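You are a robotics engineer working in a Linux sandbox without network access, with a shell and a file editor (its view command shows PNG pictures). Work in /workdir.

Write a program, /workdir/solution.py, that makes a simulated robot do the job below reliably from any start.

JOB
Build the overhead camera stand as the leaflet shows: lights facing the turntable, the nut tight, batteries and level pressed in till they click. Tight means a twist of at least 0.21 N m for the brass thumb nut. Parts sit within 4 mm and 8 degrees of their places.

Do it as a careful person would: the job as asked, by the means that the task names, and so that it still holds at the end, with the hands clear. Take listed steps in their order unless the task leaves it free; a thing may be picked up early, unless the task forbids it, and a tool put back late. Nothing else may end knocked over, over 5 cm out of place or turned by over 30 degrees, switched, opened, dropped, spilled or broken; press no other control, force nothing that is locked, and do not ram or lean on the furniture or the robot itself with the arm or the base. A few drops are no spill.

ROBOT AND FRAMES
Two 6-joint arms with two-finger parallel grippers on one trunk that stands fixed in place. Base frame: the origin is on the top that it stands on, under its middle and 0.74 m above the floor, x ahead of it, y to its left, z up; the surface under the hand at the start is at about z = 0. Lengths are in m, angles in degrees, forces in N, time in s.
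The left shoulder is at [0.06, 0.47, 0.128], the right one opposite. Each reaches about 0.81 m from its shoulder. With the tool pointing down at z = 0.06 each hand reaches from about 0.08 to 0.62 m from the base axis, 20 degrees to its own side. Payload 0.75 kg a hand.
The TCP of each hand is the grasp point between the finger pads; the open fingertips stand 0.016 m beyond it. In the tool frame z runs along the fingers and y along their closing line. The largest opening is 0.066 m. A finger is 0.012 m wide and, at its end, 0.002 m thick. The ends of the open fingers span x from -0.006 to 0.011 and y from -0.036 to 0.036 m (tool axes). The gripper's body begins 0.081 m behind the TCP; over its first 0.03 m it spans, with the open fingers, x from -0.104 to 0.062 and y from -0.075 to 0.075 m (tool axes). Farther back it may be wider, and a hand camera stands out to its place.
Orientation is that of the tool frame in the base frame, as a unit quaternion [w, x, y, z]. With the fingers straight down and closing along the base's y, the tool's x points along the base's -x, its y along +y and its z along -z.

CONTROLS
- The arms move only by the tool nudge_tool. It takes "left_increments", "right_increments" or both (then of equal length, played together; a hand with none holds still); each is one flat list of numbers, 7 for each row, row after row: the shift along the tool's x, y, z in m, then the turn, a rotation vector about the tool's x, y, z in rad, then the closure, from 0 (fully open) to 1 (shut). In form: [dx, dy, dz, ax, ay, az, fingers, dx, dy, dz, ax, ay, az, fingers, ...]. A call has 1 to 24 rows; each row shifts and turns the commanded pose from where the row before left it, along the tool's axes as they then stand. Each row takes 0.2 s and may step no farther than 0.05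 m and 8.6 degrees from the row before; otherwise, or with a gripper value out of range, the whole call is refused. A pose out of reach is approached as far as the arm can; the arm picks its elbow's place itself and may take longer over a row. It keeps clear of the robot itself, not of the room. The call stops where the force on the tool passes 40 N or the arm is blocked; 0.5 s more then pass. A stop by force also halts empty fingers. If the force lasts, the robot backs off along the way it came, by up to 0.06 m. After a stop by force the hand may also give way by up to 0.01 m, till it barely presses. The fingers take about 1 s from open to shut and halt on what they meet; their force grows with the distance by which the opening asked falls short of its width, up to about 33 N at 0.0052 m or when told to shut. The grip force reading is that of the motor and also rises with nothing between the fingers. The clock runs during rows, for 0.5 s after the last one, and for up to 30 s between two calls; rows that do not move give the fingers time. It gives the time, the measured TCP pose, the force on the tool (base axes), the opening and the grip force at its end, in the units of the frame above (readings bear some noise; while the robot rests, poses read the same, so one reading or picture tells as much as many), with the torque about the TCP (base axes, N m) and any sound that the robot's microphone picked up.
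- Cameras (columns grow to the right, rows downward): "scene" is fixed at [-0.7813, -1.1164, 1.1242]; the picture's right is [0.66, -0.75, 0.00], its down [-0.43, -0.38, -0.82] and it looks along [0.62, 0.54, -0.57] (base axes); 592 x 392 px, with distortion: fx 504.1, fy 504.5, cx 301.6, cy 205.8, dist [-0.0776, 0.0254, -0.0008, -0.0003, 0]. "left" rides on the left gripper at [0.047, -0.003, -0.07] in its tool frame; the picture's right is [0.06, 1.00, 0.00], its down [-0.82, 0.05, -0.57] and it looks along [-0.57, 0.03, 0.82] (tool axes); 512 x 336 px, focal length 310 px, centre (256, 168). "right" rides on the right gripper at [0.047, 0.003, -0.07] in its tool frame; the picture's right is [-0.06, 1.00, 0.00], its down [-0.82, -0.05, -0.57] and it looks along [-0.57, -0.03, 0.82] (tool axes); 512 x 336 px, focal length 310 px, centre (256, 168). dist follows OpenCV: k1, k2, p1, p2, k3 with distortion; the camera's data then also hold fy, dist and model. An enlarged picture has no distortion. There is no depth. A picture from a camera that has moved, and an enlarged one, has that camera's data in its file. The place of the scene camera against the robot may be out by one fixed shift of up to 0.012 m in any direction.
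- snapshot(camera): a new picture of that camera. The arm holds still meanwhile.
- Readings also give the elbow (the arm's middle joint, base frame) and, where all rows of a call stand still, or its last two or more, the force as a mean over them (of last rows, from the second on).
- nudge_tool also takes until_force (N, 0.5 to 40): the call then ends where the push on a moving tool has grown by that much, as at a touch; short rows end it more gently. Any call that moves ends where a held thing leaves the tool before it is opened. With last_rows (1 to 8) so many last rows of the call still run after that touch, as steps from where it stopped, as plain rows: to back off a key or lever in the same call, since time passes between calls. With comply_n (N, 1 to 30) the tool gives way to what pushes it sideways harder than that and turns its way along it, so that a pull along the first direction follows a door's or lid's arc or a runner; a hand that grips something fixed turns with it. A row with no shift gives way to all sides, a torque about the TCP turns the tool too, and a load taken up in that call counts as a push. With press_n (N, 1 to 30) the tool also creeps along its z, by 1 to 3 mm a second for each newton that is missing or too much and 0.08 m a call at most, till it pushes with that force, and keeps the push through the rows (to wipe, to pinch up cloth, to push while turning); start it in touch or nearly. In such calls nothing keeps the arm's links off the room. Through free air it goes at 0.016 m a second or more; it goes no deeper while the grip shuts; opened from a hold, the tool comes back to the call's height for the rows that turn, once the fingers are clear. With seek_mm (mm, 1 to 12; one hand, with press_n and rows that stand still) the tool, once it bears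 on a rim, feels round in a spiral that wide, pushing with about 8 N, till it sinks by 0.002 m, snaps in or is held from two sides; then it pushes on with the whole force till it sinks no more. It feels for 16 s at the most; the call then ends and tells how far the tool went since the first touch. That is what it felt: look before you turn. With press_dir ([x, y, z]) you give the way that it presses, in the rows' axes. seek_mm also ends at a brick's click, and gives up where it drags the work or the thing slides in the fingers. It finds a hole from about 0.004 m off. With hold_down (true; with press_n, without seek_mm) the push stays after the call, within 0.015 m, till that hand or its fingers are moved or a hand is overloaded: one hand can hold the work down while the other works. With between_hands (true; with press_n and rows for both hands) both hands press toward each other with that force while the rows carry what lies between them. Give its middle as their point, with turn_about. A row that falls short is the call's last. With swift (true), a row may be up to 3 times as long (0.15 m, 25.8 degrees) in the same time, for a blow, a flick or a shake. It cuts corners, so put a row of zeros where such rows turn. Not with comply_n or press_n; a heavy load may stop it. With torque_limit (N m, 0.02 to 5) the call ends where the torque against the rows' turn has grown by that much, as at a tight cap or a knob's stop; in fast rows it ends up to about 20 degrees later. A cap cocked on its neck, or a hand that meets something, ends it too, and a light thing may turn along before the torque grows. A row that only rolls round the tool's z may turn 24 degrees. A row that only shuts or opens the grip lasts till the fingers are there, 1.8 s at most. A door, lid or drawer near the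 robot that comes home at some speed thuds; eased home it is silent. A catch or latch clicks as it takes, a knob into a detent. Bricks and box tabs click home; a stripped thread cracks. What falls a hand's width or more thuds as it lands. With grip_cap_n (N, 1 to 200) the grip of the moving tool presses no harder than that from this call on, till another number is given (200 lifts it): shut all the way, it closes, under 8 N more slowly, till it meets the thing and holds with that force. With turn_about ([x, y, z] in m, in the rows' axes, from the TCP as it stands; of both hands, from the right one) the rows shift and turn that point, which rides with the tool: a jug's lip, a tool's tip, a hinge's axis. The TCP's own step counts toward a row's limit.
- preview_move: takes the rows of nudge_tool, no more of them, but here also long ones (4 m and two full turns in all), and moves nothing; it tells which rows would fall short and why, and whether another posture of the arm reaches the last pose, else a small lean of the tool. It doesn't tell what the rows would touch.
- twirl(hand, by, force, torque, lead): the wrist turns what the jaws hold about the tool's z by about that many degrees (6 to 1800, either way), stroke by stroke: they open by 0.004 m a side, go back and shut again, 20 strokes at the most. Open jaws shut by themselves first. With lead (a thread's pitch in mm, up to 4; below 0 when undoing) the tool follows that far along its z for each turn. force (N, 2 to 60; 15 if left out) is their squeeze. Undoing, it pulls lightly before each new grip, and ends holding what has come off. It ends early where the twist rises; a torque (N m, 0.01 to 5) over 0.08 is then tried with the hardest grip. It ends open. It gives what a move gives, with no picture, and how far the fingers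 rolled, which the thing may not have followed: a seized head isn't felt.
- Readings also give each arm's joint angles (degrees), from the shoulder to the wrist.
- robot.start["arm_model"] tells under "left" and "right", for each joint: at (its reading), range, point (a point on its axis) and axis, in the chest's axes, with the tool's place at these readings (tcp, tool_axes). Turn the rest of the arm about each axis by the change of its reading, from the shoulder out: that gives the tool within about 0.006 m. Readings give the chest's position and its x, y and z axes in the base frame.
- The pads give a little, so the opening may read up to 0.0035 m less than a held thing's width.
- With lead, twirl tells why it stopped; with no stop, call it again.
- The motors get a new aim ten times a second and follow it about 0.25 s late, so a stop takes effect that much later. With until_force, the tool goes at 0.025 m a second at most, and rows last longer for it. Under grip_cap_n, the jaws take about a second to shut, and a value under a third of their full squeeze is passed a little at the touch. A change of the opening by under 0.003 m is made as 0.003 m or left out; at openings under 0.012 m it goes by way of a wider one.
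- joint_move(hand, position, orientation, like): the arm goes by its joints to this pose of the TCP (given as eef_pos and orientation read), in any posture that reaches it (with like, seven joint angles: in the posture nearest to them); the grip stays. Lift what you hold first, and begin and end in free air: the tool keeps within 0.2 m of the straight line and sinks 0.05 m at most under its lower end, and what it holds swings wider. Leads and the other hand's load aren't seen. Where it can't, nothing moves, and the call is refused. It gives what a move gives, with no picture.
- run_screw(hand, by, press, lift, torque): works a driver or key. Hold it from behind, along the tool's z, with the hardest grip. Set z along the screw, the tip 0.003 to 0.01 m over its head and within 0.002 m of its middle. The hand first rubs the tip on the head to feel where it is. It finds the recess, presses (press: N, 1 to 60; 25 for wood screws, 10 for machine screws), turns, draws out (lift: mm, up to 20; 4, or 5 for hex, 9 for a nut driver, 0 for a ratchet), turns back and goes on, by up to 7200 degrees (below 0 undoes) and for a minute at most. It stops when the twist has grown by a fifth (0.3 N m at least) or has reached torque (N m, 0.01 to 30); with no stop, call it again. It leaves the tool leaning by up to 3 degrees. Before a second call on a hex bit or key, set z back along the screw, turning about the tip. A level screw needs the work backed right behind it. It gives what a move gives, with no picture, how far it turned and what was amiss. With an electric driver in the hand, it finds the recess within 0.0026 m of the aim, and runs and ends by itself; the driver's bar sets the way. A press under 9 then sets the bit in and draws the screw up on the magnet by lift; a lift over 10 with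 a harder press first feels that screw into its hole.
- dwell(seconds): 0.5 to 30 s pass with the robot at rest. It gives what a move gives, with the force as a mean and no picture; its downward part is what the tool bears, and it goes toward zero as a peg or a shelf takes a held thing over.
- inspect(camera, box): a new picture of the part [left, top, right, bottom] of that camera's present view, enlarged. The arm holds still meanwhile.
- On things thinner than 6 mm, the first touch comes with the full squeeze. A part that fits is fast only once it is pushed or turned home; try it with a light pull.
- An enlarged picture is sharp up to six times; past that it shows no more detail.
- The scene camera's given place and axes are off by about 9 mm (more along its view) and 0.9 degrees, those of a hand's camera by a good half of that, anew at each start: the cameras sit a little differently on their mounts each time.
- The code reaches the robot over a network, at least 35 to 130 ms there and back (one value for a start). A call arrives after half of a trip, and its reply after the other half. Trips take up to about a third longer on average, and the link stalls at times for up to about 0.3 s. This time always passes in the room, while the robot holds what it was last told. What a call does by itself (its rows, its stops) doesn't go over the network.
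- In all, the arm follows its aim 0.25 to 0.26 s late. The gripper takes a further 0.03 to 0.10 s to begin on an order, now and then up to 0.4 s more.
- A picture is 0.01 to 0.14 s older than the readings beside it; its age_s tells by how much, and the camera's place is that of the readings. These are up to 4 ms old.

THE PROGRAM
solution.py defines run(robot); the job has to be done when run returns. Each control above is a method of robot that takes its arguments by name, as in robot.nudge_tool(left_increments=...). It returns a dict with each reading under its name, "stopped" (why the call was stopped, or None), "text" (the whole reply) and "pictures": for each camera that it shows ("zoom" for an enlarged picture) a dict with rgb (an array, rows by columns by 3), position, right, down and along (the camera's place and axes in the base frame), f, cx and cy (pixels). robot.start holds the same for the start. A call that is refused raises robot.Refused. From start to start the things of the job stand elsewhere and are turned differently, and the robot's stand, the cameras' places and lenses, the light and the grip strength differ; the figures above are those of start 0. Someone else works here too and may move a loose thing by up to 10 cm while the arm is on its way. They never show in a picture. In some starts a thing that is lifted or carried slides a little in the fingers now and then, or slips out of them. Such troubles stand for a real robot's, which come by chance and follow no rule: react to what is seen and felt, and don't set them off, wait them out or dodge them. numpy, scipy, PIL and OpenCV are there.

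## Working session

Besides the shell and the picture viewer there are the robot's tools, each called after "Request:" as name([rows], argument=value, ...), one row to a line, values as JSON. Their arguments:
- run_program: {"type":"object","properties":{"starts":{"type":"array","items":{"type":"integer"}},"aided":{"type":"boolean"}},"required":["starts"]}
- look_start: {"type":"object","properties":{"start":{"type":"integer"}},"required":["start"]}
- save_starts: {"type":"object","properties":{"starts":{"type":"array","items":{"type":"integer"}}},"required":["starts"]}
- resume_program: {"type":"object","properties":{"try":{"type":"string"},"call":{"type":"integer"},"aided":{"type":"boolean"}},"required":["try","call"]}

Start 0 reads:
t: 0.0
left_eef_pos: [0.4105, 0.3704, 0.2444]
left_orientation: [-0.009, 0.001, 1.0, 0.003]
left_wrist_force: [-0.2, 0.1, -0.2]
left_torque: [0.0, -0.02, -0.01]
left_finger_gap: 0.066
left_gripper_force: 0.1
left_joint angles: [15.9, 1.9, 0.0, 84.7, -0.1, 94.6, 15.8]
left_elbow: [0.126, 0.4512, 0.4261]
right_eef_pos: [0.387, -0.6269, 0.2007]
right_orientation: [-0.012, 0.002, 1.0, 0.005]
right_wrist_force: [0.1, -0.1, -0.1]
right_torque: [-0.03, 0.01, -0.01]
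right_finger_gap: 0.066
right_gripper_force: 0.0
right_joint angles: [-25.6, 1.9, 0.0, 93.1, -0.1, 86.7, -25.4]
right_elbow: [0.1229, -0.5, 0.4261]
chest position: [-0.0, 0.0, 0.128]
chest axes: [[1.0, 0.0004, 0.0], [-0.0004, 1.0, 0.0], [0.0, 0.0, 1.0]]
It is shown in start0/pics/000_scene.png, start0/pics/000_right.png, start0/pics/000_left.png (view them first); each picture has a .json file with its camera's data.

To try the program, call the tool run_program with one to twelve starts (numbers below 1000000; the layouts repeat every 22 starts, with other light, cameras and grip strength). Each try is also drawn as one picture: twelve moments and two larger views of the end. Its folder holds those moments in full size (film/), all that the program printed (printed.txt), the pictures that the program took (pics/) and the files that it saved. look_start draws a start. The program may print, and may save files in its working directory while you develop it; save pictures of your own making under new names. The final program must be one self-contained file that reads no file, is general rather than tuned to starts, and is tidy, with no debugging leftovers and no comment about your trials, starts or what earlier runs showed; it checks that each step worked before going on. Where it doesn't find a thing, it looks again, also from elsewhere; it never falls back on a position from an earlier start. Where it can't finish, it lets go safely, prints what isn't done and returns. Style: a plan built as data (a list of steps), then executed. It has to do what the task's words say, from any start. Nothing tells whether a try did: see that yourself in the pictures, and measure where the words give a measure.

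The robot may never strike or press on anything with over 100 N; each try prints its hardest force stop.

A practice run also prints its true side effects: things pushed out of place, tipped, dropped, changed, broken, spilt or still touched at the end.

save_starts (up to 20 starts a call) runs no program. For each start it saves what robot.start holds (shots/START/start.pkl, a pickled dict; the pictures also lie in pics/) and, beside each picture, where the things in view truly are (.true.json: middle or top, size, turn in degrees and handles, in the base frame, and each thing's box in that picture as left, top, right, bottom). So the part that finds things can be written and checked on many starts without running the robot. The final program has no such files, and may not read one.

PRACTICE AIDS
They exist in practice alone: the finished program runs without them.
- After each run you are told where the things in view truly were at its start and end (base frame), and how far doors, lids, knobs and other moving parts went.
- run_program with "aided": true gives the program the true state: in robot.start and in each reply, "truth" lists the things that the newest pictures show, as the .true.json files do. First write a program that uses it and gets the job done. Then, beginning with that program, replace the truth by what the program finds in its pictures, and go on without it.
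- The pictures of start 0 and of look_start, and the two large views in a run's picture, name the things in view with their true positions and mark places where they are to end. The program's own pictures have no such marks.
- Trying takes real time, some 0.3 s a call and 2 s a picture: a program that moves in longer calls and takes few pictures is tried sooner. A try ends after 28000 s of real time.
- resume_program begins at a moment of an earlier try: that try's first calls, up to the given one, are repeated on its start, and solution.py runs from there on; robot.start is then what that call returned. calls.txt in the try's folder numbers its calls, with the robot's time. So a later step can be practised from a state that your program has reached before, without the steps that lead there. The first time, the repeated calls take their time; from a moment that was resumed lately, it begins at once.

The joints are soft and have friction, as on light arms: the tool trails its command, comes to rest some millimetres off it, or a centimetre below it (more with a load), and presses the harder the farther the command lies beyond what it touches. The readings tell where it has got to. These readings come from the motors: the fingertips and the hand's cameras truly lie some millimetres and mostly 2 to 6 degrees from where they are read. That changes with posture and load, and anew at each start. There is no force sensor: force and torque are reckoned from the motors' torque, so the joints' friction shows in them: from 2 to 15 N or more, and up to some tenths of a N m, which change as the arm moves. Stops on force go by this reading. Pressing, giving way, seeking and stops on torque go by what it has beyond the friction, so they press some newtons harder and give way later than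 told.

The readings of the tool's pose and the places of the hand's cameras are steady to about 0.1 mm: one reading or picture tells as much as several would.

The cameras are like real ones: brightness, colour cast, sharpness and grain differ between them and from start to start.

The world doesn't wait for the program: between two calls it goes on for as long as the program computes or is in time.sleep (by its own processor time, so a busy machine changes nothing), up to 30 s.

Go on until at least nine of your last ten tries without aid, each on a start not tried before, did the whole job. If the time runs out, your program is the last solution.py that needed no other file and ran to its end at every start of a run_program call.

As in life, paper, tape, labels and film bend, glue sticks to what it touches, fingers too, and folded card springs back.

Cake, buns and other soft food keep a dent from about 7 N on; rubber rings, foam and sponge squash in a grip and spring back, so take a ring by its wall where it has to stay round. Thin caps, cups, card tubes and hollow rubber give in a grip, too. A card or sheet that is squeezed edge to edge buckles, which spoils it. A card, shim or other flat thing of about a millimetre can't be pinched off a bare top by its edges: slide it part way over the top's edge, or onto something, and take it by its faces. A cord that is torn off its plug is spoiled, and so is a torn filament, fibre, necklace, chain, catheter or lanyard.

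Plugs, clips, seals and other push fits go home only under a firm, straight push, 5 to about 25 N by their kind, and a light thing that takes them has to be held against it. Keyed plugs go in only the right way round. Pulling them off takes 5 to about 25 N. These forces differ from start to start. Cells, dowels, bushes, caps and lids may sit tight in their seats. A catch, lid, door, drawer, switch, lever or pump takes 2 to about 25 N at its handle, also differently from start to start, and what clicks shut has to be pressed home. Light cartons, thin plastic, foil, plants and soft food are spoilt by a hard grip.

```bash
cd /workdir && ls -laR . | head -60 && cat start0/pics/*.json && nproc && free -g
```

```text
.:
total 16
drwxr-xr-x  4 agent agent 4096 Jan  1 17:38 .
drwxr-xr-x 22 root  root  4096 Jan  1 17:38 ..
drwxr-xr-x  2 agent agent 4096 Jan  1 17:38 pics
drwxr-xr-x  3 agent agent 4096 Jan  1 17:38 start0

./pics:
total 8
drwxr-xr-x 2 agent agent 4096 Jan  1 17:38 .
drwxr-xr-x 4 agent agent 4096 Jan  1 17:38 ..

./start0:
total 12
drwxr-xr-x 3 agent agent 4096 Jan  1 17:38 .
drwxr-xr-x 4 agent agent 4096 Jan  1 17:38 ..
drwxr-xr-x 2 agent agent 4096 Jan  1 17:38 pics

./start0/pics:
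total 772
drwxr-xr-x 2 agent agent   4096 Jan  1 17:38 .
drwxr-xr-x 3 agent agent   4096 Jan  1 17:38 ..
-rw-r--r-- 1 agent agent    195 Jan  1  1970 000_left.json
-rw-r--r-- 1 agent agent 249587 Jan  1  1970 000_left.png
-rw-r--r-- 1 agent agent    199 Jan  1  1970 000_right.json
-rw-r--r-- 1 agent agent 209353 Jan  1  1970 000_right.png
-rw-r--r-- 1 agent agent    280 Jan  1  1970 000_scene.json
-rw-r--r-- 1 agent agent 306359 Jan  1  1970 000_scene.png
{"position": [0.3645, 0.367, 0.3149], "right": [-0.0583, 0.9983, 0.0078], "down": [0.8277, 0.044, 0.5593], "along": [0.5581, 0.0391, -0.829], "f": 310.3, "cx": 256.0, "cy": 168.0, "age_s": 0.032}{"position": [0.342, -0.6247, 0.2714], "right": [0.0634, 0.9979, 0.0091], "down": [0.8316, -0.0578, 0.5524], "along": [0.5519, -0.0274, -0.8335], "f": 310.3, "cx": 256.0, "cy": 168.0, "age_s": 0.037}{"position": [-0.7813, -1.1164, 1.1242], "right": [0.6602, -0.7511, 0.0], "down": [-0.4284, -0.3766, -0.8214], "along": [0.6169, 0.5423, -0.5703], "f": 504.1, "cx": 301.6, "cy": 205.8, "fy": 504.5, "dist": [-0.0776, 0.0254, -0.0008, -0.0003, 0], "model": "radial", "age_s": 0.063}2
               total        used        free      shared  buff/cache   available
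Mem:               3           0           3           0           0           3
Swap:              0           0           0
```

View /workdir/start0/pics/000_scene.png

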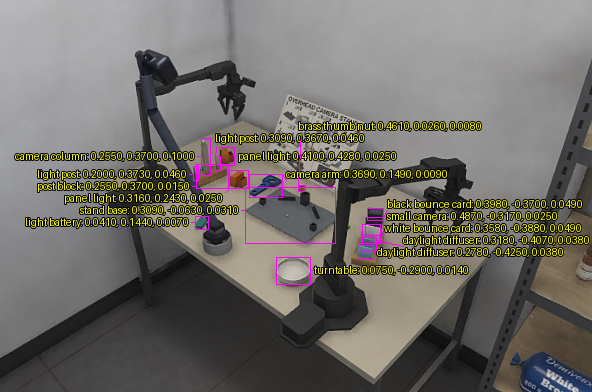

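View /workdir/start0/pics/000_right.png

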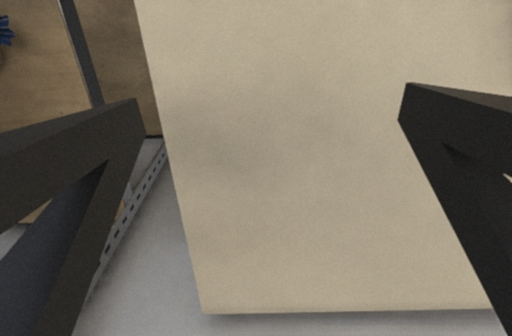

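View /workdir/start0/pics/000_left.png

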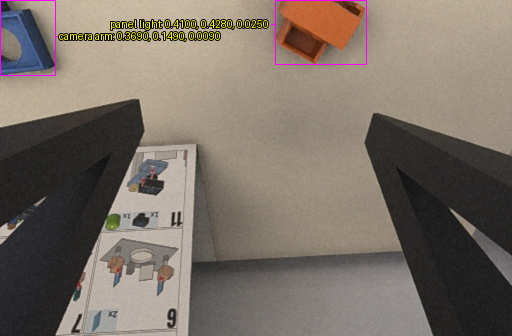

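Request:
save_starts(starts=[0,1,2,3,4,5,6,7,8,9,10,11,12,13,14,15,16,17,18,19])

```text
shots/0: start.pkl, pics/000_scene.true.json, pics/000_right.true.json, pics/000_left.true.json
shots/1: start.pkl, pics/000_scene.true.json, pics/000_right.true.json, pics/000_left.true.json
shots/2: start.pkl, pics/000_scene.true.json, pics/000_right.true.json, pics/000_left.true.json
shots/3: start.pkl, pics/000_scene.true.json, pics/000_right.true.json, pics/000_left.true.json
shots/4: start.pkl, pics/000_scene.true.json, pics/000_right.true.json, pics/000_left.true.json
shots/5: start.pkl, pics/000_scene.true.json, pics/000_right.true.json, pics/000_left.true.json
shots/6: start.pkl, pics/000_scene.true.json, pics/000_right.true.json, pics/000_left.true.json
shots/7: start.pkl, pics/000_scene.true.json, pics/000_right.true.json, pics/000_left.true.json
shots/8: start.pkl, pics/000_scene.true.json, pics/000_right.true.json, pics/000_left.true.json
shots/9: start.pkl, pics/000_scene.true.json, pics/000_right.true.json, pics/000_left.true.json
shots/10: start.pkl, pics/000_scene.true.json, pics/000_right.true.json, pics/000_left.true.json
shots/11: start.pkl, pics/000_scene.true.json, pics/000_right.true.json, pics/000_left.true.json
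shots/12: start.pkl, pics/000_scene.true.json, pics/000_right.true.json, pics/000_left.true.json
shots/13: start.pkl, pics/000_scene.true.json, pics/000_right.true.json, pics/000_left.true.json
shots/14: start.pkl, pics/000_scene.true.json, pics/000_right.true.json, pics/000_left.true.json
shots/15: start.pkl, pics/000_scene.true.json, pics/000_right.true.json, pics/000_left.true.json
shots/16: start.pkl, pics/000_scene.true.json, pics/000_right.true.json, pics/000_left.true.json
shots/17: start.pkl, pics/000_scene.true.json, pics/000_right.true.json, pics/000_left.true.json
shots/18: start.pkl, pics/000_scene.true.json, pics/000_right.true.json, pics/000_left.true.json
shots/19: start.pkl, pics/000_scene.true.json, pics/000_right.true.json, pics/000_left.true.json
```

Request:
look_start(start=1)

```text
t: 0.0
left_eef_pos: [0.3311, 0.1234, 0.2131]
left_orientation: [-0.007, 0.003, 1.0, 0.009]
left_wrist_force: [0.6, -0.2, -1.2]
left_torque: [-0.01, 0.0, -0.01]
left_finger_gap: 0.066
left_gripper_force: 0.1
left_joint angles: [52.0, 17.0, 0.0, 70.0, 0.0, 94.2, 51.7]
left_elbow: [0.1489, 0.3558, 0.3969]
right_eef_pos: [0.2622, -0.1203, 0.2753]
right_orientation: [-0.005, -0.003, 1.0, -0.009]
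right_wrist_force: [0.3, 0.2, 0.2]
right_torque: [0.0, 0.0, -0.01]
right_finger_gap: 0.066
right_gripper_force: 0.1
right_joint angles: [59.9, 10.9, 0.0, 66.9, 0.1, 103.5, 59.6]
right_elbow: [0.1179, -0.3701, 0.411]
chest position: [0.0001, -0.0001, 0.128]
chest axes: [[1.0, 0.0, 0.0], [0.0, 1.0, 0.0], [0.0, 0.0, 1.0]]
pictures: runs/002_start1/pics/000_scene.png, runs/002_start1/pics/000_right.png, runs/002_start1/pics/000_left.png
```

```bash
cd /workdir && ls . runs shots/0 shots/0/pics && cat shots/0/pics/000_scene.true.json && python3 -c "
import pickle
d=pickle.load(open('shots/0/start.pkl','rb'))
for k,v in d.items():
    if k!='pictures': print(k,':',v)
for k,v in d['pictures'].items(): print(k,{a:(b if a!='rgb' else b.shape) for a,b in v.items()})
"
```

```text
.:
pics
runs
shots
start0

runs:
002_start1

shots/0:
pics
start.pkl

shots/0/pics:
000_left.json
000_left.png
000_left.true.json
000_right.json
000_right.png
000_right.true.json
000_scene.json
000_scene.png
000_scene.true.json
{"time_s": 0.0, "things": [{"name": "stand base", "centre": [0.309, -0.063, 0.031], "size": [0.3, 0.205, 0.061], "yaw": -88.0, "tilt": 0, "foot_top_z": [0.0, 0.061], "box": [245, 187, 335, 243]}, {"name": "turntable", "centre": [0.075, -0.29, 0.014], "size": [0.11, 0.11, 0.028], "yaw": 117.0, "tilt": 0, "foot_top_z": [0.0, 0.028], "box": [276, 257, 310, 284]}, {"name": "camera column", "centre": [0.255, 0.37, 0.1], "size": [0.02, 0.02, 0.187], "yaw": -93.0, "tilt": 0, "foot_top_z": [0.006, 0.193], "box": [201, 138, 210, 175]}, {"name": "camera arm", "centre": [0.369, 0.149, 0.009], "size": [0.064, 0.146, 0.018], "yaw": 93.0, "tilt": 0, "foot_top_z": [0.0, 0.019], "box": [249, 174, 282, 197]}, {"name": "small camera", "centre": [0.487, -0.317, 0.025], "size": [0.056, 0.038, 0.05],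 "yaw": 124.0, "tilt": 0, "foot_top_z": [0.0, 0.05], "box": [367, 208, 383, 220]}, {"name": "light post", "centre": [0.2, 0.373, 0.046], "size": [0.012, 0.012, 0.08], "yaw": -93.0, "tilt": 0, "foot_top_z": [0.006, 0.086], "box": [193, 166, 198, 180]}, {"name": "panel light", "centre": [0.41, 0.428, 0.025], "size": [0.056, 0.055, 0.05], "yaw": -120.0, "tilt": 0, "foot_top_z": [0.0, 0.05], "box": [219, 147, 234, 165]}, {"name": "daylight diffuser", "centre": [0.278, -0.425, 0.038], "size": [0.048, 0.004, 0.064], "yaw": -66.0, "tilt": 0, "foot_top_z": [0.006, 0.07], "box": [357, 245, 373, 259]}, {"name": "light post", "centre": [0.309, 0.367, 0.046], "size": [0.012, 0.012, 0.08], "yaw": -93.0, "tilt": 0, "foot_top_z": [0.006, 0.086], "box": [215, 156, 220, 170]}, {"name": "panel light", "centre": [0.316, 0.243, 0.025], "size": [0.056, 0.055, 0.05], "yaw": -170.0, "tilt": 0, "foot_top_z": [0.0, 0.05], "box": [229, 170, 248, 188]}, {"name": "daylight diffuser", "centre": [0.318, -0.407, 0.038], "size": [0.048, 0.004, 0.064], "yaw": -66.0, "tilt": 0, "foot_top_z": [0.006, 0.07], "box": [361, 237, 376, 250]}, {"name": "white bounce card", "centre": [0.358, -0.388, 0.049], "size": [0.06, 0.004, 0.085], "yaw": -66.0, "tilt": 0, "foot_top_z": [0.006, 0.091], "box": [362, 224, 380, 243]}, {"name": "black bounce card", "centre": [0.398, -0.37, 0.049], "size": [0.06, 0.004, 0.085], "yaw": -66.0, "tilt": 0, "foot_top_z": [0.006, 0.091], "box": [365, 217, 383, 235]}, {"name": "brass thumb nut", "centre": [0.461, 0.026, 0.008], "size": [0.028, 0.028, 0.016], "yaw": 109.0, "tilt": 0, "foot_top_z": [0.0, 0.016], "box": [298, 185, 305, 191]}, {"name": "light battery", "centre": [0.041, 0.144, 0.007], "size": [0.03, 0.014, 0.056], "yaw": 117.0, "tilt": 90, "foot_top_z": [0.0, 0.014], "box":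 [195, 216, 208, 229]}, {"name": "post block", "centre": [0.255, 0.37, 0.015], "size": [0.16, 0.06, 0.03], "yaw": -3.0, "tilt": 0, "foot_top_z": [0.0, 0.03], "box": [196, 164, 228, 188]}]}stopped : None
text : t: 0.0
left_eef_pos: [0.4105, 0.3704, 0.2444]
left_orientation: [-0.009, 0.001, 1.0, 0.003]
left_wrist_force: [-0.2, 0.1, -0.2]
left_torque: [0.0, -0.02, -0.01]
left_finger_gap: 0.066
left_gripper_force: 0.1
left_joint angles: [15.9, 1.9, 0.0, 84.7, -0.1, 94.6, 15.8]
left_elbow: [0.126, 0.4512, 0.4261]
right_eef_pos: [0.387, -0.6269, 0.2007]
right_orientation: [-0.012, 0.002, 1.0, 0.005]
right_wrist_force: [0.1, -0.1, -0.1]
right_torque: [-0.03, 0.01, -0.01]
right_finger_gap: 0.066
right_gripper_force: 0.0
right_joint angles: [-25.6, 1.9, 0.0, 93.1, -0.1, 86.7, -25.4]
right_elbow: [0.1229, -0.5, 0.4261]
chest position: [-0.0, 0.0, 0.128]
chest axes: [[1.0, 0.0004, 0.0], [-0.0004, 1.0, 0.0], [0.0, 0.0, 1.0]]
t : 0.0
left_eef_pos : [0.4105, 0.3704, 0.2444]
left_orientation : [-0.009, 0.001, 1.0, 0.003]
left_wrist_force : [-0.2, 0.1, -0.2]
left_torque : [0.0, -0.02, -0.01]
left_finger_gap : 0.066
left_gripper_force : 0.1
left_joint angles : [15.9, 1.9, 0.0, 84.7, -0.1, 94.6, 15.8]
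left_elbow : [0.126, 0.4512, 0.4261]
right_eef_pos : [0.387, -0.6269, 0.2007]
right_orientation : [-0.012, 0.002, 1.0, 0.005]
right_wrist_force : [0.1, -0.1, -0.1]
right_torque : [-0.03, 0.01, -0.01]
right_finger_gap : 0.066
right_gripper_force : 0.0
right_joint angles : [-25.6, 1.9, 0.0, 93.1, -0.1, 86.7, -25.4]
right_elbow : [0.1229, -0.5, 0.4261]
chest position : [-0.0, 0.0, 0.128]
chest axes : [[1.0, 0.0004, 0.0], [-0.0004, 1.0, 0.0], [0.0, 0.0, 1.0]]
arm_model : {'left': {'at': [15.93, 1.85, 0.0, 84.66, -0.06, 94.63, 15.75], 'range': [[-175.0, 175.0], [-104.0, 70.0], [0.0, 0.0], [2.0, 178.0], [-175.0, 175.0], [-105.0, 126.0], [-175.0, 175.0]], 'point': [[0.06, 0.47, -0.048], [0.06, 0.47, 0.0], [0.06, 0.47, 0.0], [0.1266, 0.451, 0.298], [0.3185, 0.3962, 0.3101], [0.4145, 0.3688, 0.3162], [0.4125, 0.3695, 0.2115]], 'axis': [[0.0, 0.0, -1.0], [0.2744, 0.9616, 0.0], [0.0, 0.0, 0.0], [0.2744, 0.9616, 0.0], [-0.9598, 0.2739, -0.0608], [0.2744, 0.9616, 0.0011], [0.0189, -0.0065, 0.9998]], 'slides': [False, False, False, False, False, False, False], 'tcp': [0.4108, 0.3701, 0.1165], 'tool_axes': [[-0.9998, 0.0021, 0.0181], [0.0022, 1.0, 0.0065], [-0.0181, 0.0065, -0.9998]]}, 'right': {'at': [-25.63, 1.86, 0.0, 93.08, -0.09, 86.68, -25.44], 'range': [[-175.0, 175.0], [-104.0, 70.0], [0.0, 0.0], [2.0, 178.0], [-175.0, 175.0], [-105.0, 126.0], [-175.0, 175.0]], 'point': [[0.06, -0.47, -0.048], [0.06, -0.47, 0.0], [0.06, -0.47, 0.0], [0.1224, -0.4999, 0.298], [0.3021, -0.5861, 0.2808], [0.3919, -0.6292, 0.2722], [0.3892, -0.6281, 0.1674]], 'axis': [[0.0, 0.0, 1.0], [0.4325, 0.9016, 0.0], [0.0, 0.0, 0.0], [0.4325, 0.9016, 0.0], [0.8983, -0.4309, -0.086], [0.4324, 0.9017, -0.0016], [-0.026, 0.0107, -0.9996]], 'slides': [False, False, False, False, False, False, False], 'tcp': [0.3868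, -0.6271, 0.0725], 'tool_axes': [[-0.9997, 0.0038, 0.0253], [0.0041, 0.9999, 0.0106], [-0.0252, 0.0107, -0.9996]]}}
scene {'position': array([-0.7813, -1.1164,  1.1242]), 'right': array([ 0.6602, -0.7511,  0.    ]), 'down': array([-0.4284, -0.3766, -0.8214]), 'along': array([ 0.6169,  0.5423, -0.5703]), 'f': 504.1, 'cx': 301.6, 'cy': 205.8, 'fy': 504.5, 'dist': array([-0.0776,  0.0254, -0.0008, -0.0003,  0.    ]), 'model': 'radial', 'age_s': 0.063, 'rgb': (392, 592, 3)}
right {'position': array([ 0.342 , -0.6247,  0.2714]), 'right': array([0.0634, 0.9979, 0.0091]), 'down': array([ 0.8316, -0.0578,  0.5524]), 'along': array([ 0.5519, -0.0274, -0.8335]), 'f': 310.3, 'cx': 256.0, 'cy': 168.0, 'age_s': 0.037, 'rgb': (336, 512, 3)}
left {'position': array([0.3645, 0.367 , 0.3149]), 'right': array([-0.0583,  0.9983,  0.0078]), 'down': array([0.8277, 0.044 , 0.5593]), 'along': array([ 0.5581,  0.0391, -0.829 ]), 'f': 310.3, 'cx': 256.0, 'cy': 168.0, 'age_s': 0.032, 'rgb': (336, 512, 3)}
```

View /workdir/runs/002_start1/pics/000_scene.png

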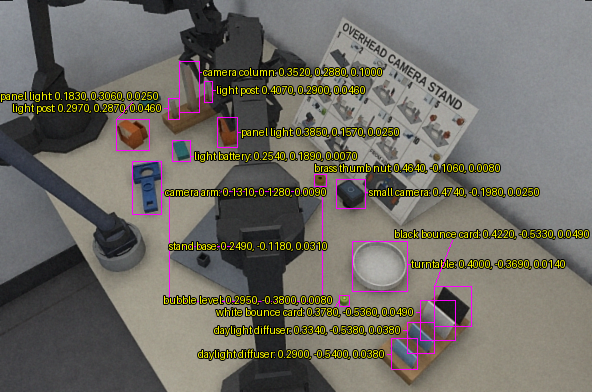

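View /workdir/runs/002_start1/pics/000_left.png

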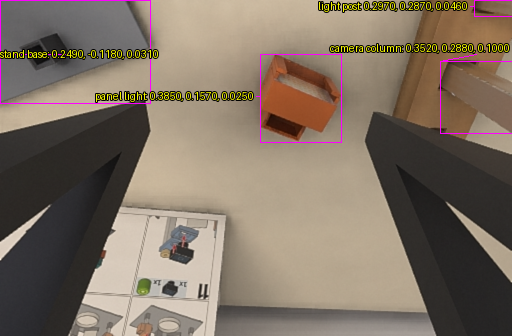

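View /workdir/runs/002_start1/pics/000_right.png

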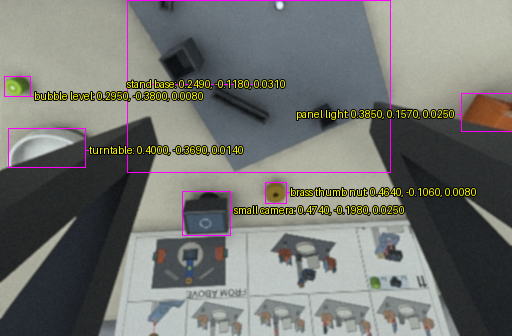

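```bash
cd /workdir && cat > /tmp/montage.py <<'EOF'
import sys, numpy as np
from PIL import Image, ImageDraw
def montage(paths, out, cols=3, scale=1.0, labels=None):
    ims=[Image.open(p).convert('RGB') if isinstance(p,str) else Image.fromarray(p) for p in paths]
    w=max(i.width for i in ims); h=max(i.height for i in ims)
    w2,h2=int(w*scale),int(h*scale)
    rows=(len(ims)+cols-1)//cols
    M=Image.new('RGB',(w2*cols,h2*rows))
    for k,i in enumerate(ims):
        j=i.resize((int(i.width*scale),int(i.height*scale)),Image.LANCZOS)
        d=ImageDraw.Draw(j); d.text((3,3),labels[k] if labels else (paths[k][-30:] if isinstance(paths[k],str) else str(k)),fill=(255,255,0))
        M.paste(j,((k%cols)*w2,(k//cols)*h2))
    M.save(out)
if __name__=='__main__':
    montage(sys.argv[4:],sys.argv[1],int(sys.argv[2]),float(sys.argv[3]))
EOF
mkdir -p tools && cp /tmp/montage.py tools/ && python3 tools/montage.py pics/m1.png 3 1.0 $(for i in 0 1 2 3 4 5 6 7 8; do echo shots/$i/pics/000_scene.png; done) && python3 tools/montage.py pics/m2.png 3 1.0 $(for i in 9 10 11 12 13 14 15 16 17 18 19; do echo shots/$i/pics/000_scene.png; done); python3 -c "import numpy, scipy, cv2, sys; print(numpy.__version__, scipy.__version__, cv2.__version__, sys.version)"; pip list 2>/dev/null | head -50
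```

```text
2.3.5 1.16.1 4.12.0 3.13.15 (main, Aug  5 2026, 12:25:43) [GCC 15.3.0]
```

View /workdir/pics/m1.png

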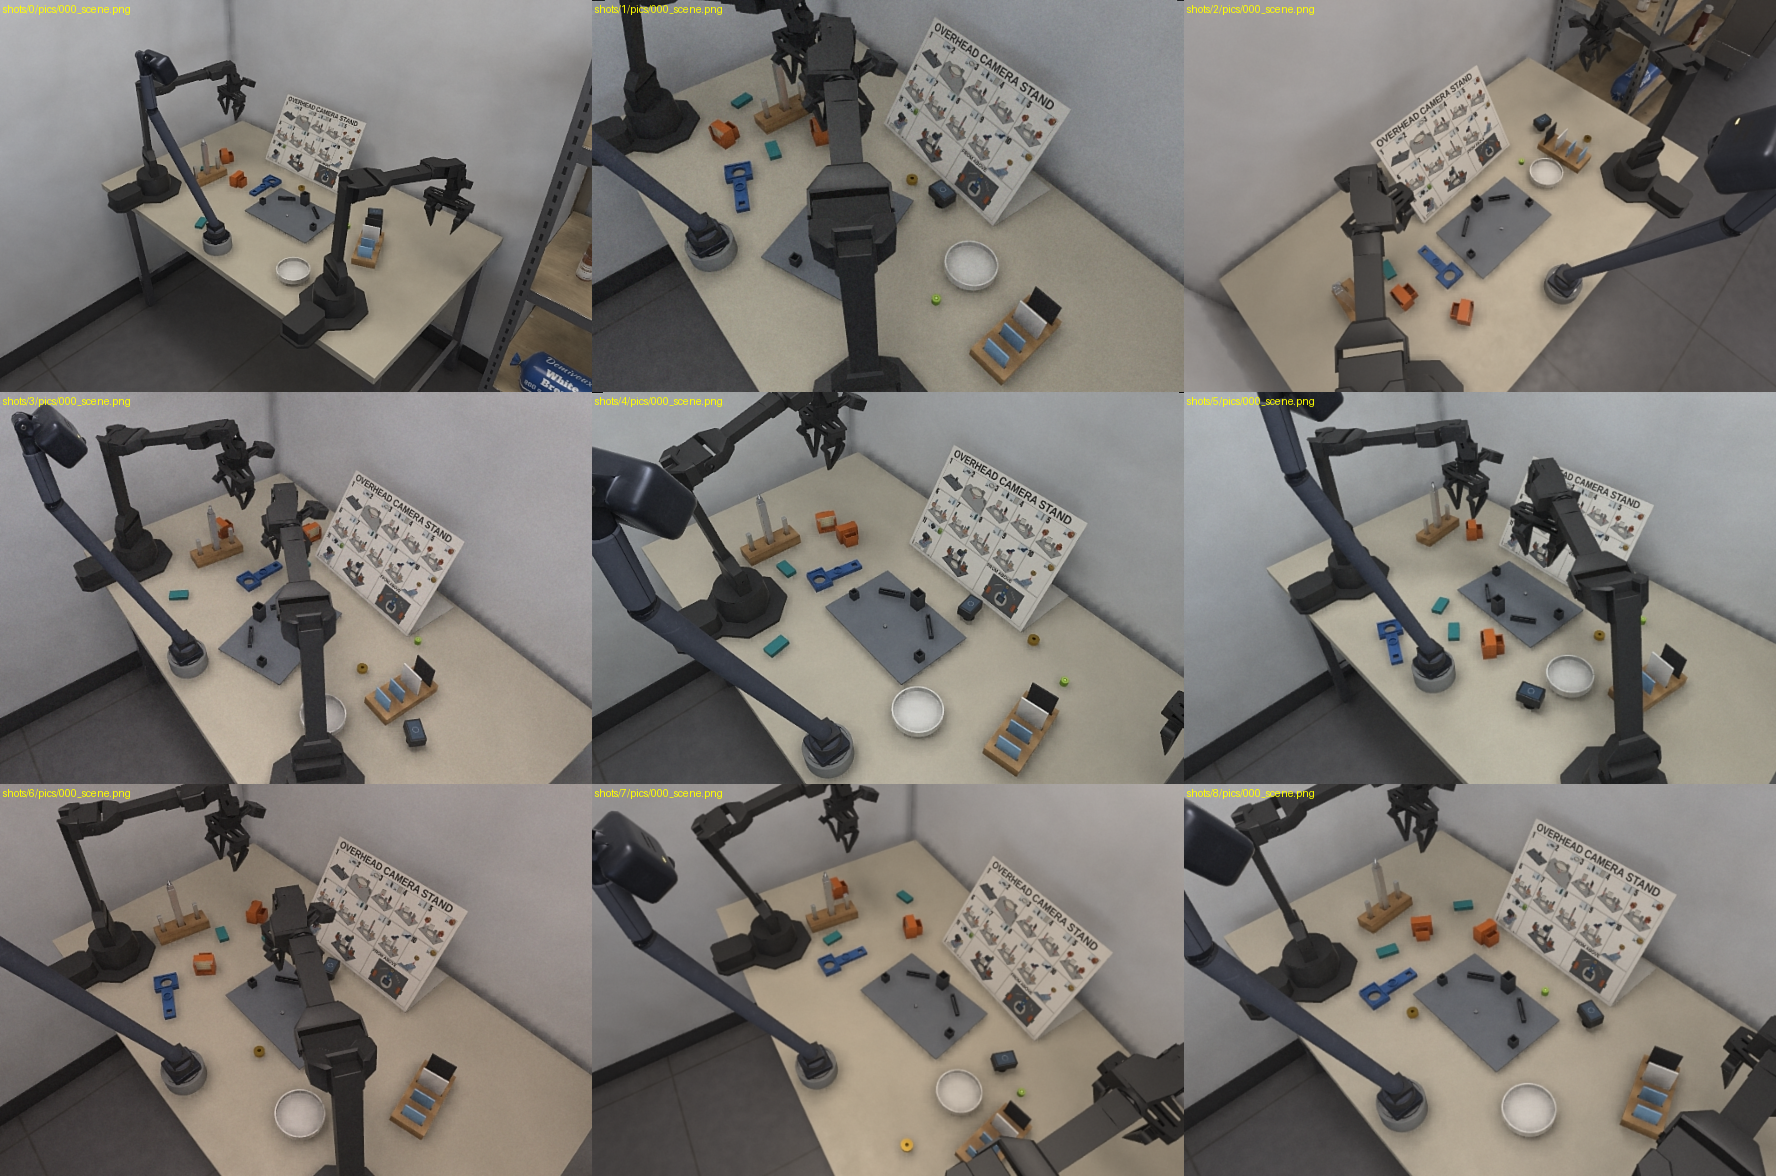

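View /workdir/pics/m2.png

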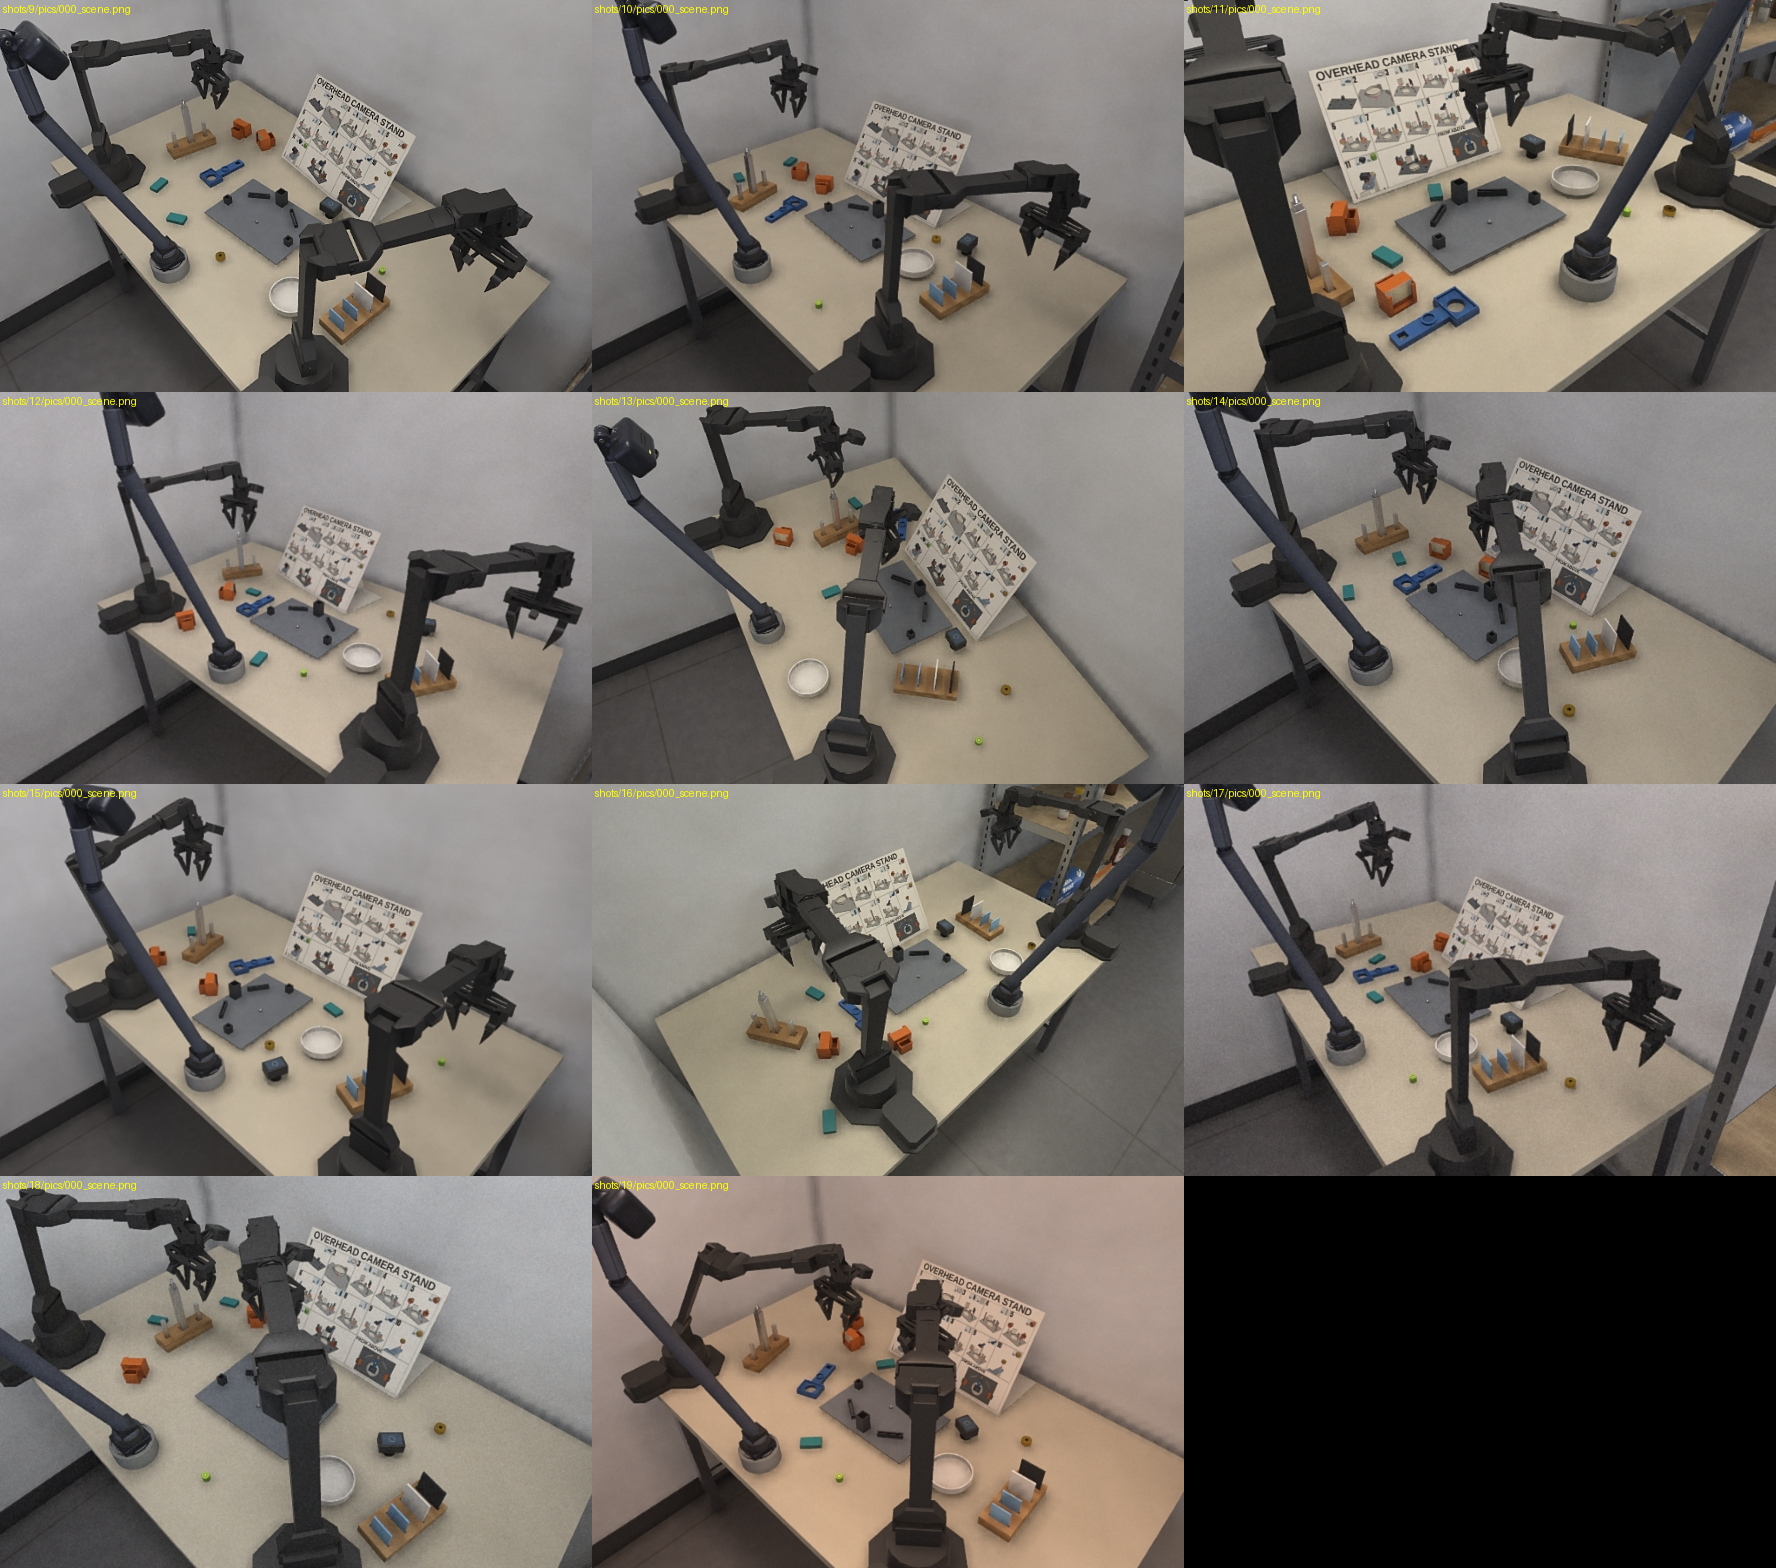

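```bash
cd /workdir && cat > solution.py <<'EOF'
import numpy as np
from PIL import Image
def run(robot):
    r=robot.inspect(camera="scene", box=[115,30,330,215])
    z=r["pictures"]["zoom"]
    print(r["text"])
    print({k:(v if k!='rgb' else v.shape) for k,v in z.items()})
    for b in ([120,60,200,120],[180,55,260,115],[235,45,315,105],[125,105,205,165],[190,95,270,155],[240,85,320,145],[140,145,220,205],[190,130,270,190],[245,115,325,175]):
        r=robot.inspect(camera="scene", box=b)
        z=r["pictures"]["zoom"]
        print({k:(v if k!='rgb' else v.shape) for k,v in z.items()})
EOF
```

```text
(no output)
```

Request:
run_program(starts=[11], aided=true)

```text
start 11: the program ran to its end; ended at 1 s after 10 calls; force stops 0; side effects: none; picture: runs/003_start11/film.png
truly, at the start (base frame, m): stand base middle [0.267, 0.03, 0.031], turned -90.0 degrees; turntable middle [0.245, -0.23, 0.014], turned -97.0 degrees; camera column middle [0.291, 0.384, 0.1], turned -84.0 degrees; camera arm middle [0.089, 0.269, 0.009], turned 2.0 degrees; small camera middle [0.418, -0.253, 0.025], turned -176.0 degrees; light post middle [0.236, 0.379, 0.046], turned -84.0 degrees; panel light middle [0.171, 0.293, 0.025], turned -85.0 degrees; daylight diffuser middle [0.272, -0.424, 0.038], turned -59.0 degrees; light post middle [0.346, 0.39, 0.046], turned -84.0 degrees; panel light middle [0.422, 0.268, 0.025], turned 146.0 degrees; daylight diffuser middle [0.31, -0.402, 0.038], turned -59.0 degrees; white bounce card middle [0.348, -0.38, 0.049], turned -59.0 degrees; black bounce card middle [0.386, -0.357, 0.049], turned -59.0 degrees; brass thumb nut middle [0.037, -0.306, 0.008], turned -180.0 degrees; bubble level middle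 [0.092, -0.23, 0.008], turned -6.0 degrees; light battery middle [0.277, 0.248, 0.007], turned -76.0 degrees
truly, at the end (base frame, m): stand base middle [0.267, 0.03, 0.031], turned -90.0 degrees; turntable middle [0.245, -0.23, 0.014], turned -97.0 degrees; camera column middle [0.291, 0.384, 0.1], turned -84.0 degrees; camera arm middle [0.089, 0.269, 0.009], turned 2.0 degrees; small camera middle [0.418, -0.253, 0.025], turned -176.0 degrees; light post middle [0.236, 0.379, 0.046], turned -84.0 degrees; panel light middle [0.171, 0.293, 0.025], turned -85.0 degrees; daylight diffuser middle [0.272, -0.424, 0.038], turned -59.0 degrees; light post middle [0.346, 0.39, 0.046], turned -84.0 degrees; panel light middle [0.422, 0.268, 0.025], turned 146.0 degrees; daylight diffuser middle [0.31, -0.402, 0.038], turned -59.0 degrees; white bounce card middle [0.348, -0.38, 0.049], turned -59.0 degrees; black bounce card middle [0.386, -0.357, 0.049], turned -59.0 degrees; brass thumb nut middle [0.037, -0.306, 0.008], turned -180.0 degrees; bubble level middle [0.092, -0.23, 0.008], turned -6.0 degrees; light battery middle [0.277, 0.248, 0.007], turned -76.0 degrees
rray([-0.4391,  0.3483, -0.8282]), 'along': array([ 0.6489, -0.5146, -0.5605]), 'f': 1033.6, 'cx': 464.2, 'cy': 373.0, 'age_s': 0.05, 'rgb': (393, 592, 3)}
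{'position': array([-0.4051,  0.5513,  0.6236]), 'right': array([-0.6214, -0.7835,  0.    ]), 'down': array([-0.4391,  0.3483, -0.8282]), 'along': array([ 0.6489, -0.5146, -0.5605]), 'f': 3150.3, 'cx': 1206.3, 'cy': 939.6, 'age_s': 0.027, 'rgb': (393, 592, 3)}
{'position': array([-0.4051,  0.5513,  0.6236]), 'right': array([-0.6214, -0.7835,  0.    ]), 'down': array([-0.4391,  0.3483, -0.8282]), 'along': array([ 0.6489, -0.5146, -0.5605]), 'f': 3177.3, 'cx': 823.5, 'cy': 975.6, 'age_s': 0.027, 'rgb': (393, 592, 3)}
{'position': array([-0.4051,  0.5513,  0.6236]), 'right': array([-0.6214, -0.7835,  0.    ]), 'down': array([-0.4391,  0.3483, -0.8282]), 'along': array([ 0.6489, -0.5146, -0.5605]), 'f': 3190.8, 'cx': 468.6, 'cy': 1042.7, 'age_s': 0.027, 'rgb': (393, 592, 3)}
{'position': array([-0.4051,  0.5513,  0.6236]), 'right': array([-0.6214, -0.7835,  0.    ]), 'down': array([-0.4391,  0.3483, -0.8282]), 'along': array([ 0.6489, -0.5146, -0.5605]), 'f': 3190.8, 'cx': 1183.2, 'cy': 655.8, 'age_s': 0.027, 'rgb': (393, 592, 3)}
{'position': array([-0.4051,  0.5513,  0.6236]), 'right': array([-0.6214, -0.7835,  0.    ]), 'down': array([-0.4391,  0.3483, -0.8282]), 'along': array([ 0.6489, -0.5146, -0.5605]), 'f': 3204.6, 'cx': 761.5, 'cy': 720.7, 'age_s': 0.051, 'rgb': (393, 592, 3)}
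{'position': array([-0.4051,  0.5513,  0.6236]), 'right': array([-0.6214, -0.7835,  0.    ]), 'down': array([-0.4391,  0.3483, -0.8282]), 'along': array([ 0.6489, -0.5146, -0.5605]), 'f': 3213.9, 'cx': 436.7, 'cy': 786.6, 'age_s': 0.027, 'rgb': (393, 592, 3)}
{'position': array([-0.4051,  0.5513,  0.6236]), 'right': array([-0.6214, -0.7835,  0.    ]), 'down': array([-0.4391,  0.3483, -0.8282]), 'along': array([ 0.6489, -0.5146, -0.5605]), 'f': 3218.5, 'cx': 1090.6, 'cy': 397.5, 'age_s': 0.038, 'rgb': (393, 592, 3)}
{'position': array([-0.4051,  0.5513,  0.6236]), 'right': array([-0.6214, -0.7835,  0.    ]), 'down': array([-0.4391,  0.3483, -0.8282]), 'along': array([ 0.6489, -0.5146, -0.5605]), 'f': 3227.8, 'cx': 764.0, 'cy': 495.2, 'age_s': 0.024, 'rgb': (393, 592, 3)}
{'position': array([-0.4051,  0.5513,  0.6236]), 'right': array([-0.6214, -0.7835,  0.    ]), 'down': array([-0.4391,  0.3483, -0.8282]), 'along': array([ 0.6489, -0.5146, -0.5605]), 'f': 3232.5, 'cx': 404.6, 'cy': 593.3, 'age_s': 0.024, 'rgb': (393, 592, 3)}
```

```bash
cd /workdir && ls runs/003_start11 runs/003_start11/pics && cat runs/003_start11/calls.txt && head -30 runs/003_start11/printed.txt; python3 tools/montage.py pics/m1.png 3 1.0 $(ls runs/003_start11/pics/*zoom*.png | tail -9)
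```

```text
runs/003_start11:
calls.txt
film
film.png
pics
printed.txt
solution.py

runs/003_start11/pics:
000_left.json
000_left.png
000_right.json
000_right.png
000_scene.json
000_scene.png
001_zoom.json
001_zoom.png
002_zoom.json
002_zoom.png
003_zoom.json
003_zoom.png
004_zoom.json
004_zoom.png
005_zoom.json
005_zoom.png
006_zoom.json
006_zoom.png
007_zoom.json
007_zoom.png
008_zoom.json
008_zoom.png
009_zoom.json
009_zoom.png
010_zoom.json
010_zoom.png
1 0.1 s inspect
2 0.2 s inspect
3 0.3 s inspect
4 0.4 s inspect
5 0.5 s inspect
6 0.6 s inspect
7 0.7 s inspect
8 0.8 s inspect
9 0.9 s inspect
10 1.0 s inspect
2.09 times; it has an f, cx and cy of its own
{'position': array([-0.4051,  0.5513,  0.6236]), 'right': array([-0.6214, -0.7835,  0.    ]), 'down': array([-0.4391,  0.3483, -0.8282]), 'along': array([ 0.6489, -0.5146, -0.5605]), 'f': 1033.6, 'cx': 464.2, 'cy': 373.0, 'age_s': 0.05, 'rgb': (393, 592, 3)}
{'position': array([-0.4051,  0.5513,  0.6236]), 'right': array([-0.6214, -0.7835,  0.    ]), 'down': array([-0.4391,  0.3483, -0.8282]), 'along': array([ 0.6489, -0.5146, -0.5605]), 'f': 3150.3, 'cx': 1206.3, 'cy': 939.6, 'age_s': 0.027, 'rgb': (393, 592, 3)}
{'position': array([-0.4051,  0.5513,  0.6236]), 'right': array([-0.6214, -0.7835,  0.    ]), 'down': array([-0.4391,  0.3483, -0.8282]), 'along': array([ 0.6489, -0.5146, -0.5605]), 'f': 3177.3, 'cx': 823.5, 'cy': 975.6, 'age_s': 0.027, 'rgb': (393, 592, 3)}
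{'position': array([-0.4051,  0.5513,  0.6236]), 'right': array([-0.6214, -0.7835,  0.    ]), 'down': array([-0.4391,  0.3483, -0.8282]), 'along': array([ 0.6489, -0.5146, -0.5605]), 'f': 3190.8, 'cx': 468.6, 'cy': 1042.7, 'age_s': 0.027, 'rgb': (393, 592, 3)}
{'position': array([-0.4051,  0.5513,  0.6236]), 'right': array([-0.6214, -0.7835,  0.    ]), 'down': array([-0.4391,  0.3483, -0.8282]), 'along': array([ 0.6489, -0.5146, -0.5605]), 'f': 3190.8, 'cx': 1183.2, 'cy': 655.8, 'age_s': 0.027, 'rgb': (393, 592, 3)}
{'position': array([-0.4051,  0.5513,  0.6236]), 'right': array([-0.6214, -0.7835,  0.    ]), 'down': array([-0.4391,  0.3483, -0.8282]), 'along': array([ 0.6489, -0.5146, -0.5605]), 'f': 3204.6, 'cx': 761.5, 'cy': 720.7, 'age_s': 0.051, 'rgb': (393, 592, 3)}
{'position': array([-0.4051,  0.5513,  0.6236]), 'right': array([-0.6214, -0.7835,  0.    ]), 'down': array([-0.4391,  0.3483, -0.8282]), 'along': array([ 0.6489, -0.5146, -0.5605]), 'f': 3213.9, 'cx': 436.7, 'cy': 786.6, 'age_s': 0.027, 'rgb': (393, 592, 3)}
{'position': array([-0.4051,  0.5513,  0.6236]), 'right': array([-0.6214, -0.7835,  0.    ]), 'down': array([-0.4391,  0.3483, -0.8282]), 'along': array([ 0.6489, -0.5146, -0.5605]), 'f': 3218.5, 'cx': 1090.6, 'cy': 397.5, 'age_s': 0.038, 'rgb': (393, 592, 3)}
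{'position': array([-0.4051,  0.5513,  0.6236]), 'right': array([-0.6214, -0.7835,  0.    ]), 'down': array([-0.4391,  0.3483, -0.8282]), 'along': array([ 0.6489, -0.5146, -0.5605]), 'f': 3227.8, 'cx': 764.0, 'cy': 495.2, 'age_s': 0.024, 'rgb': (393, 592, 3)}
{'position': array([-0.4051,  0.5513,  0.6236]), 'right': array([-0.6214, -0.7835,  0.    ]), 'down': array([-0.4391,  0.3483, -0.8282]), 'along': array([ 0.6489, -0.5146, -0.5605]), 'f': 3232.5, 'cx': 404.6, 'cy': 593.3, 'age_s': 0.024, 'rgb': (393, 592, 3)}
```

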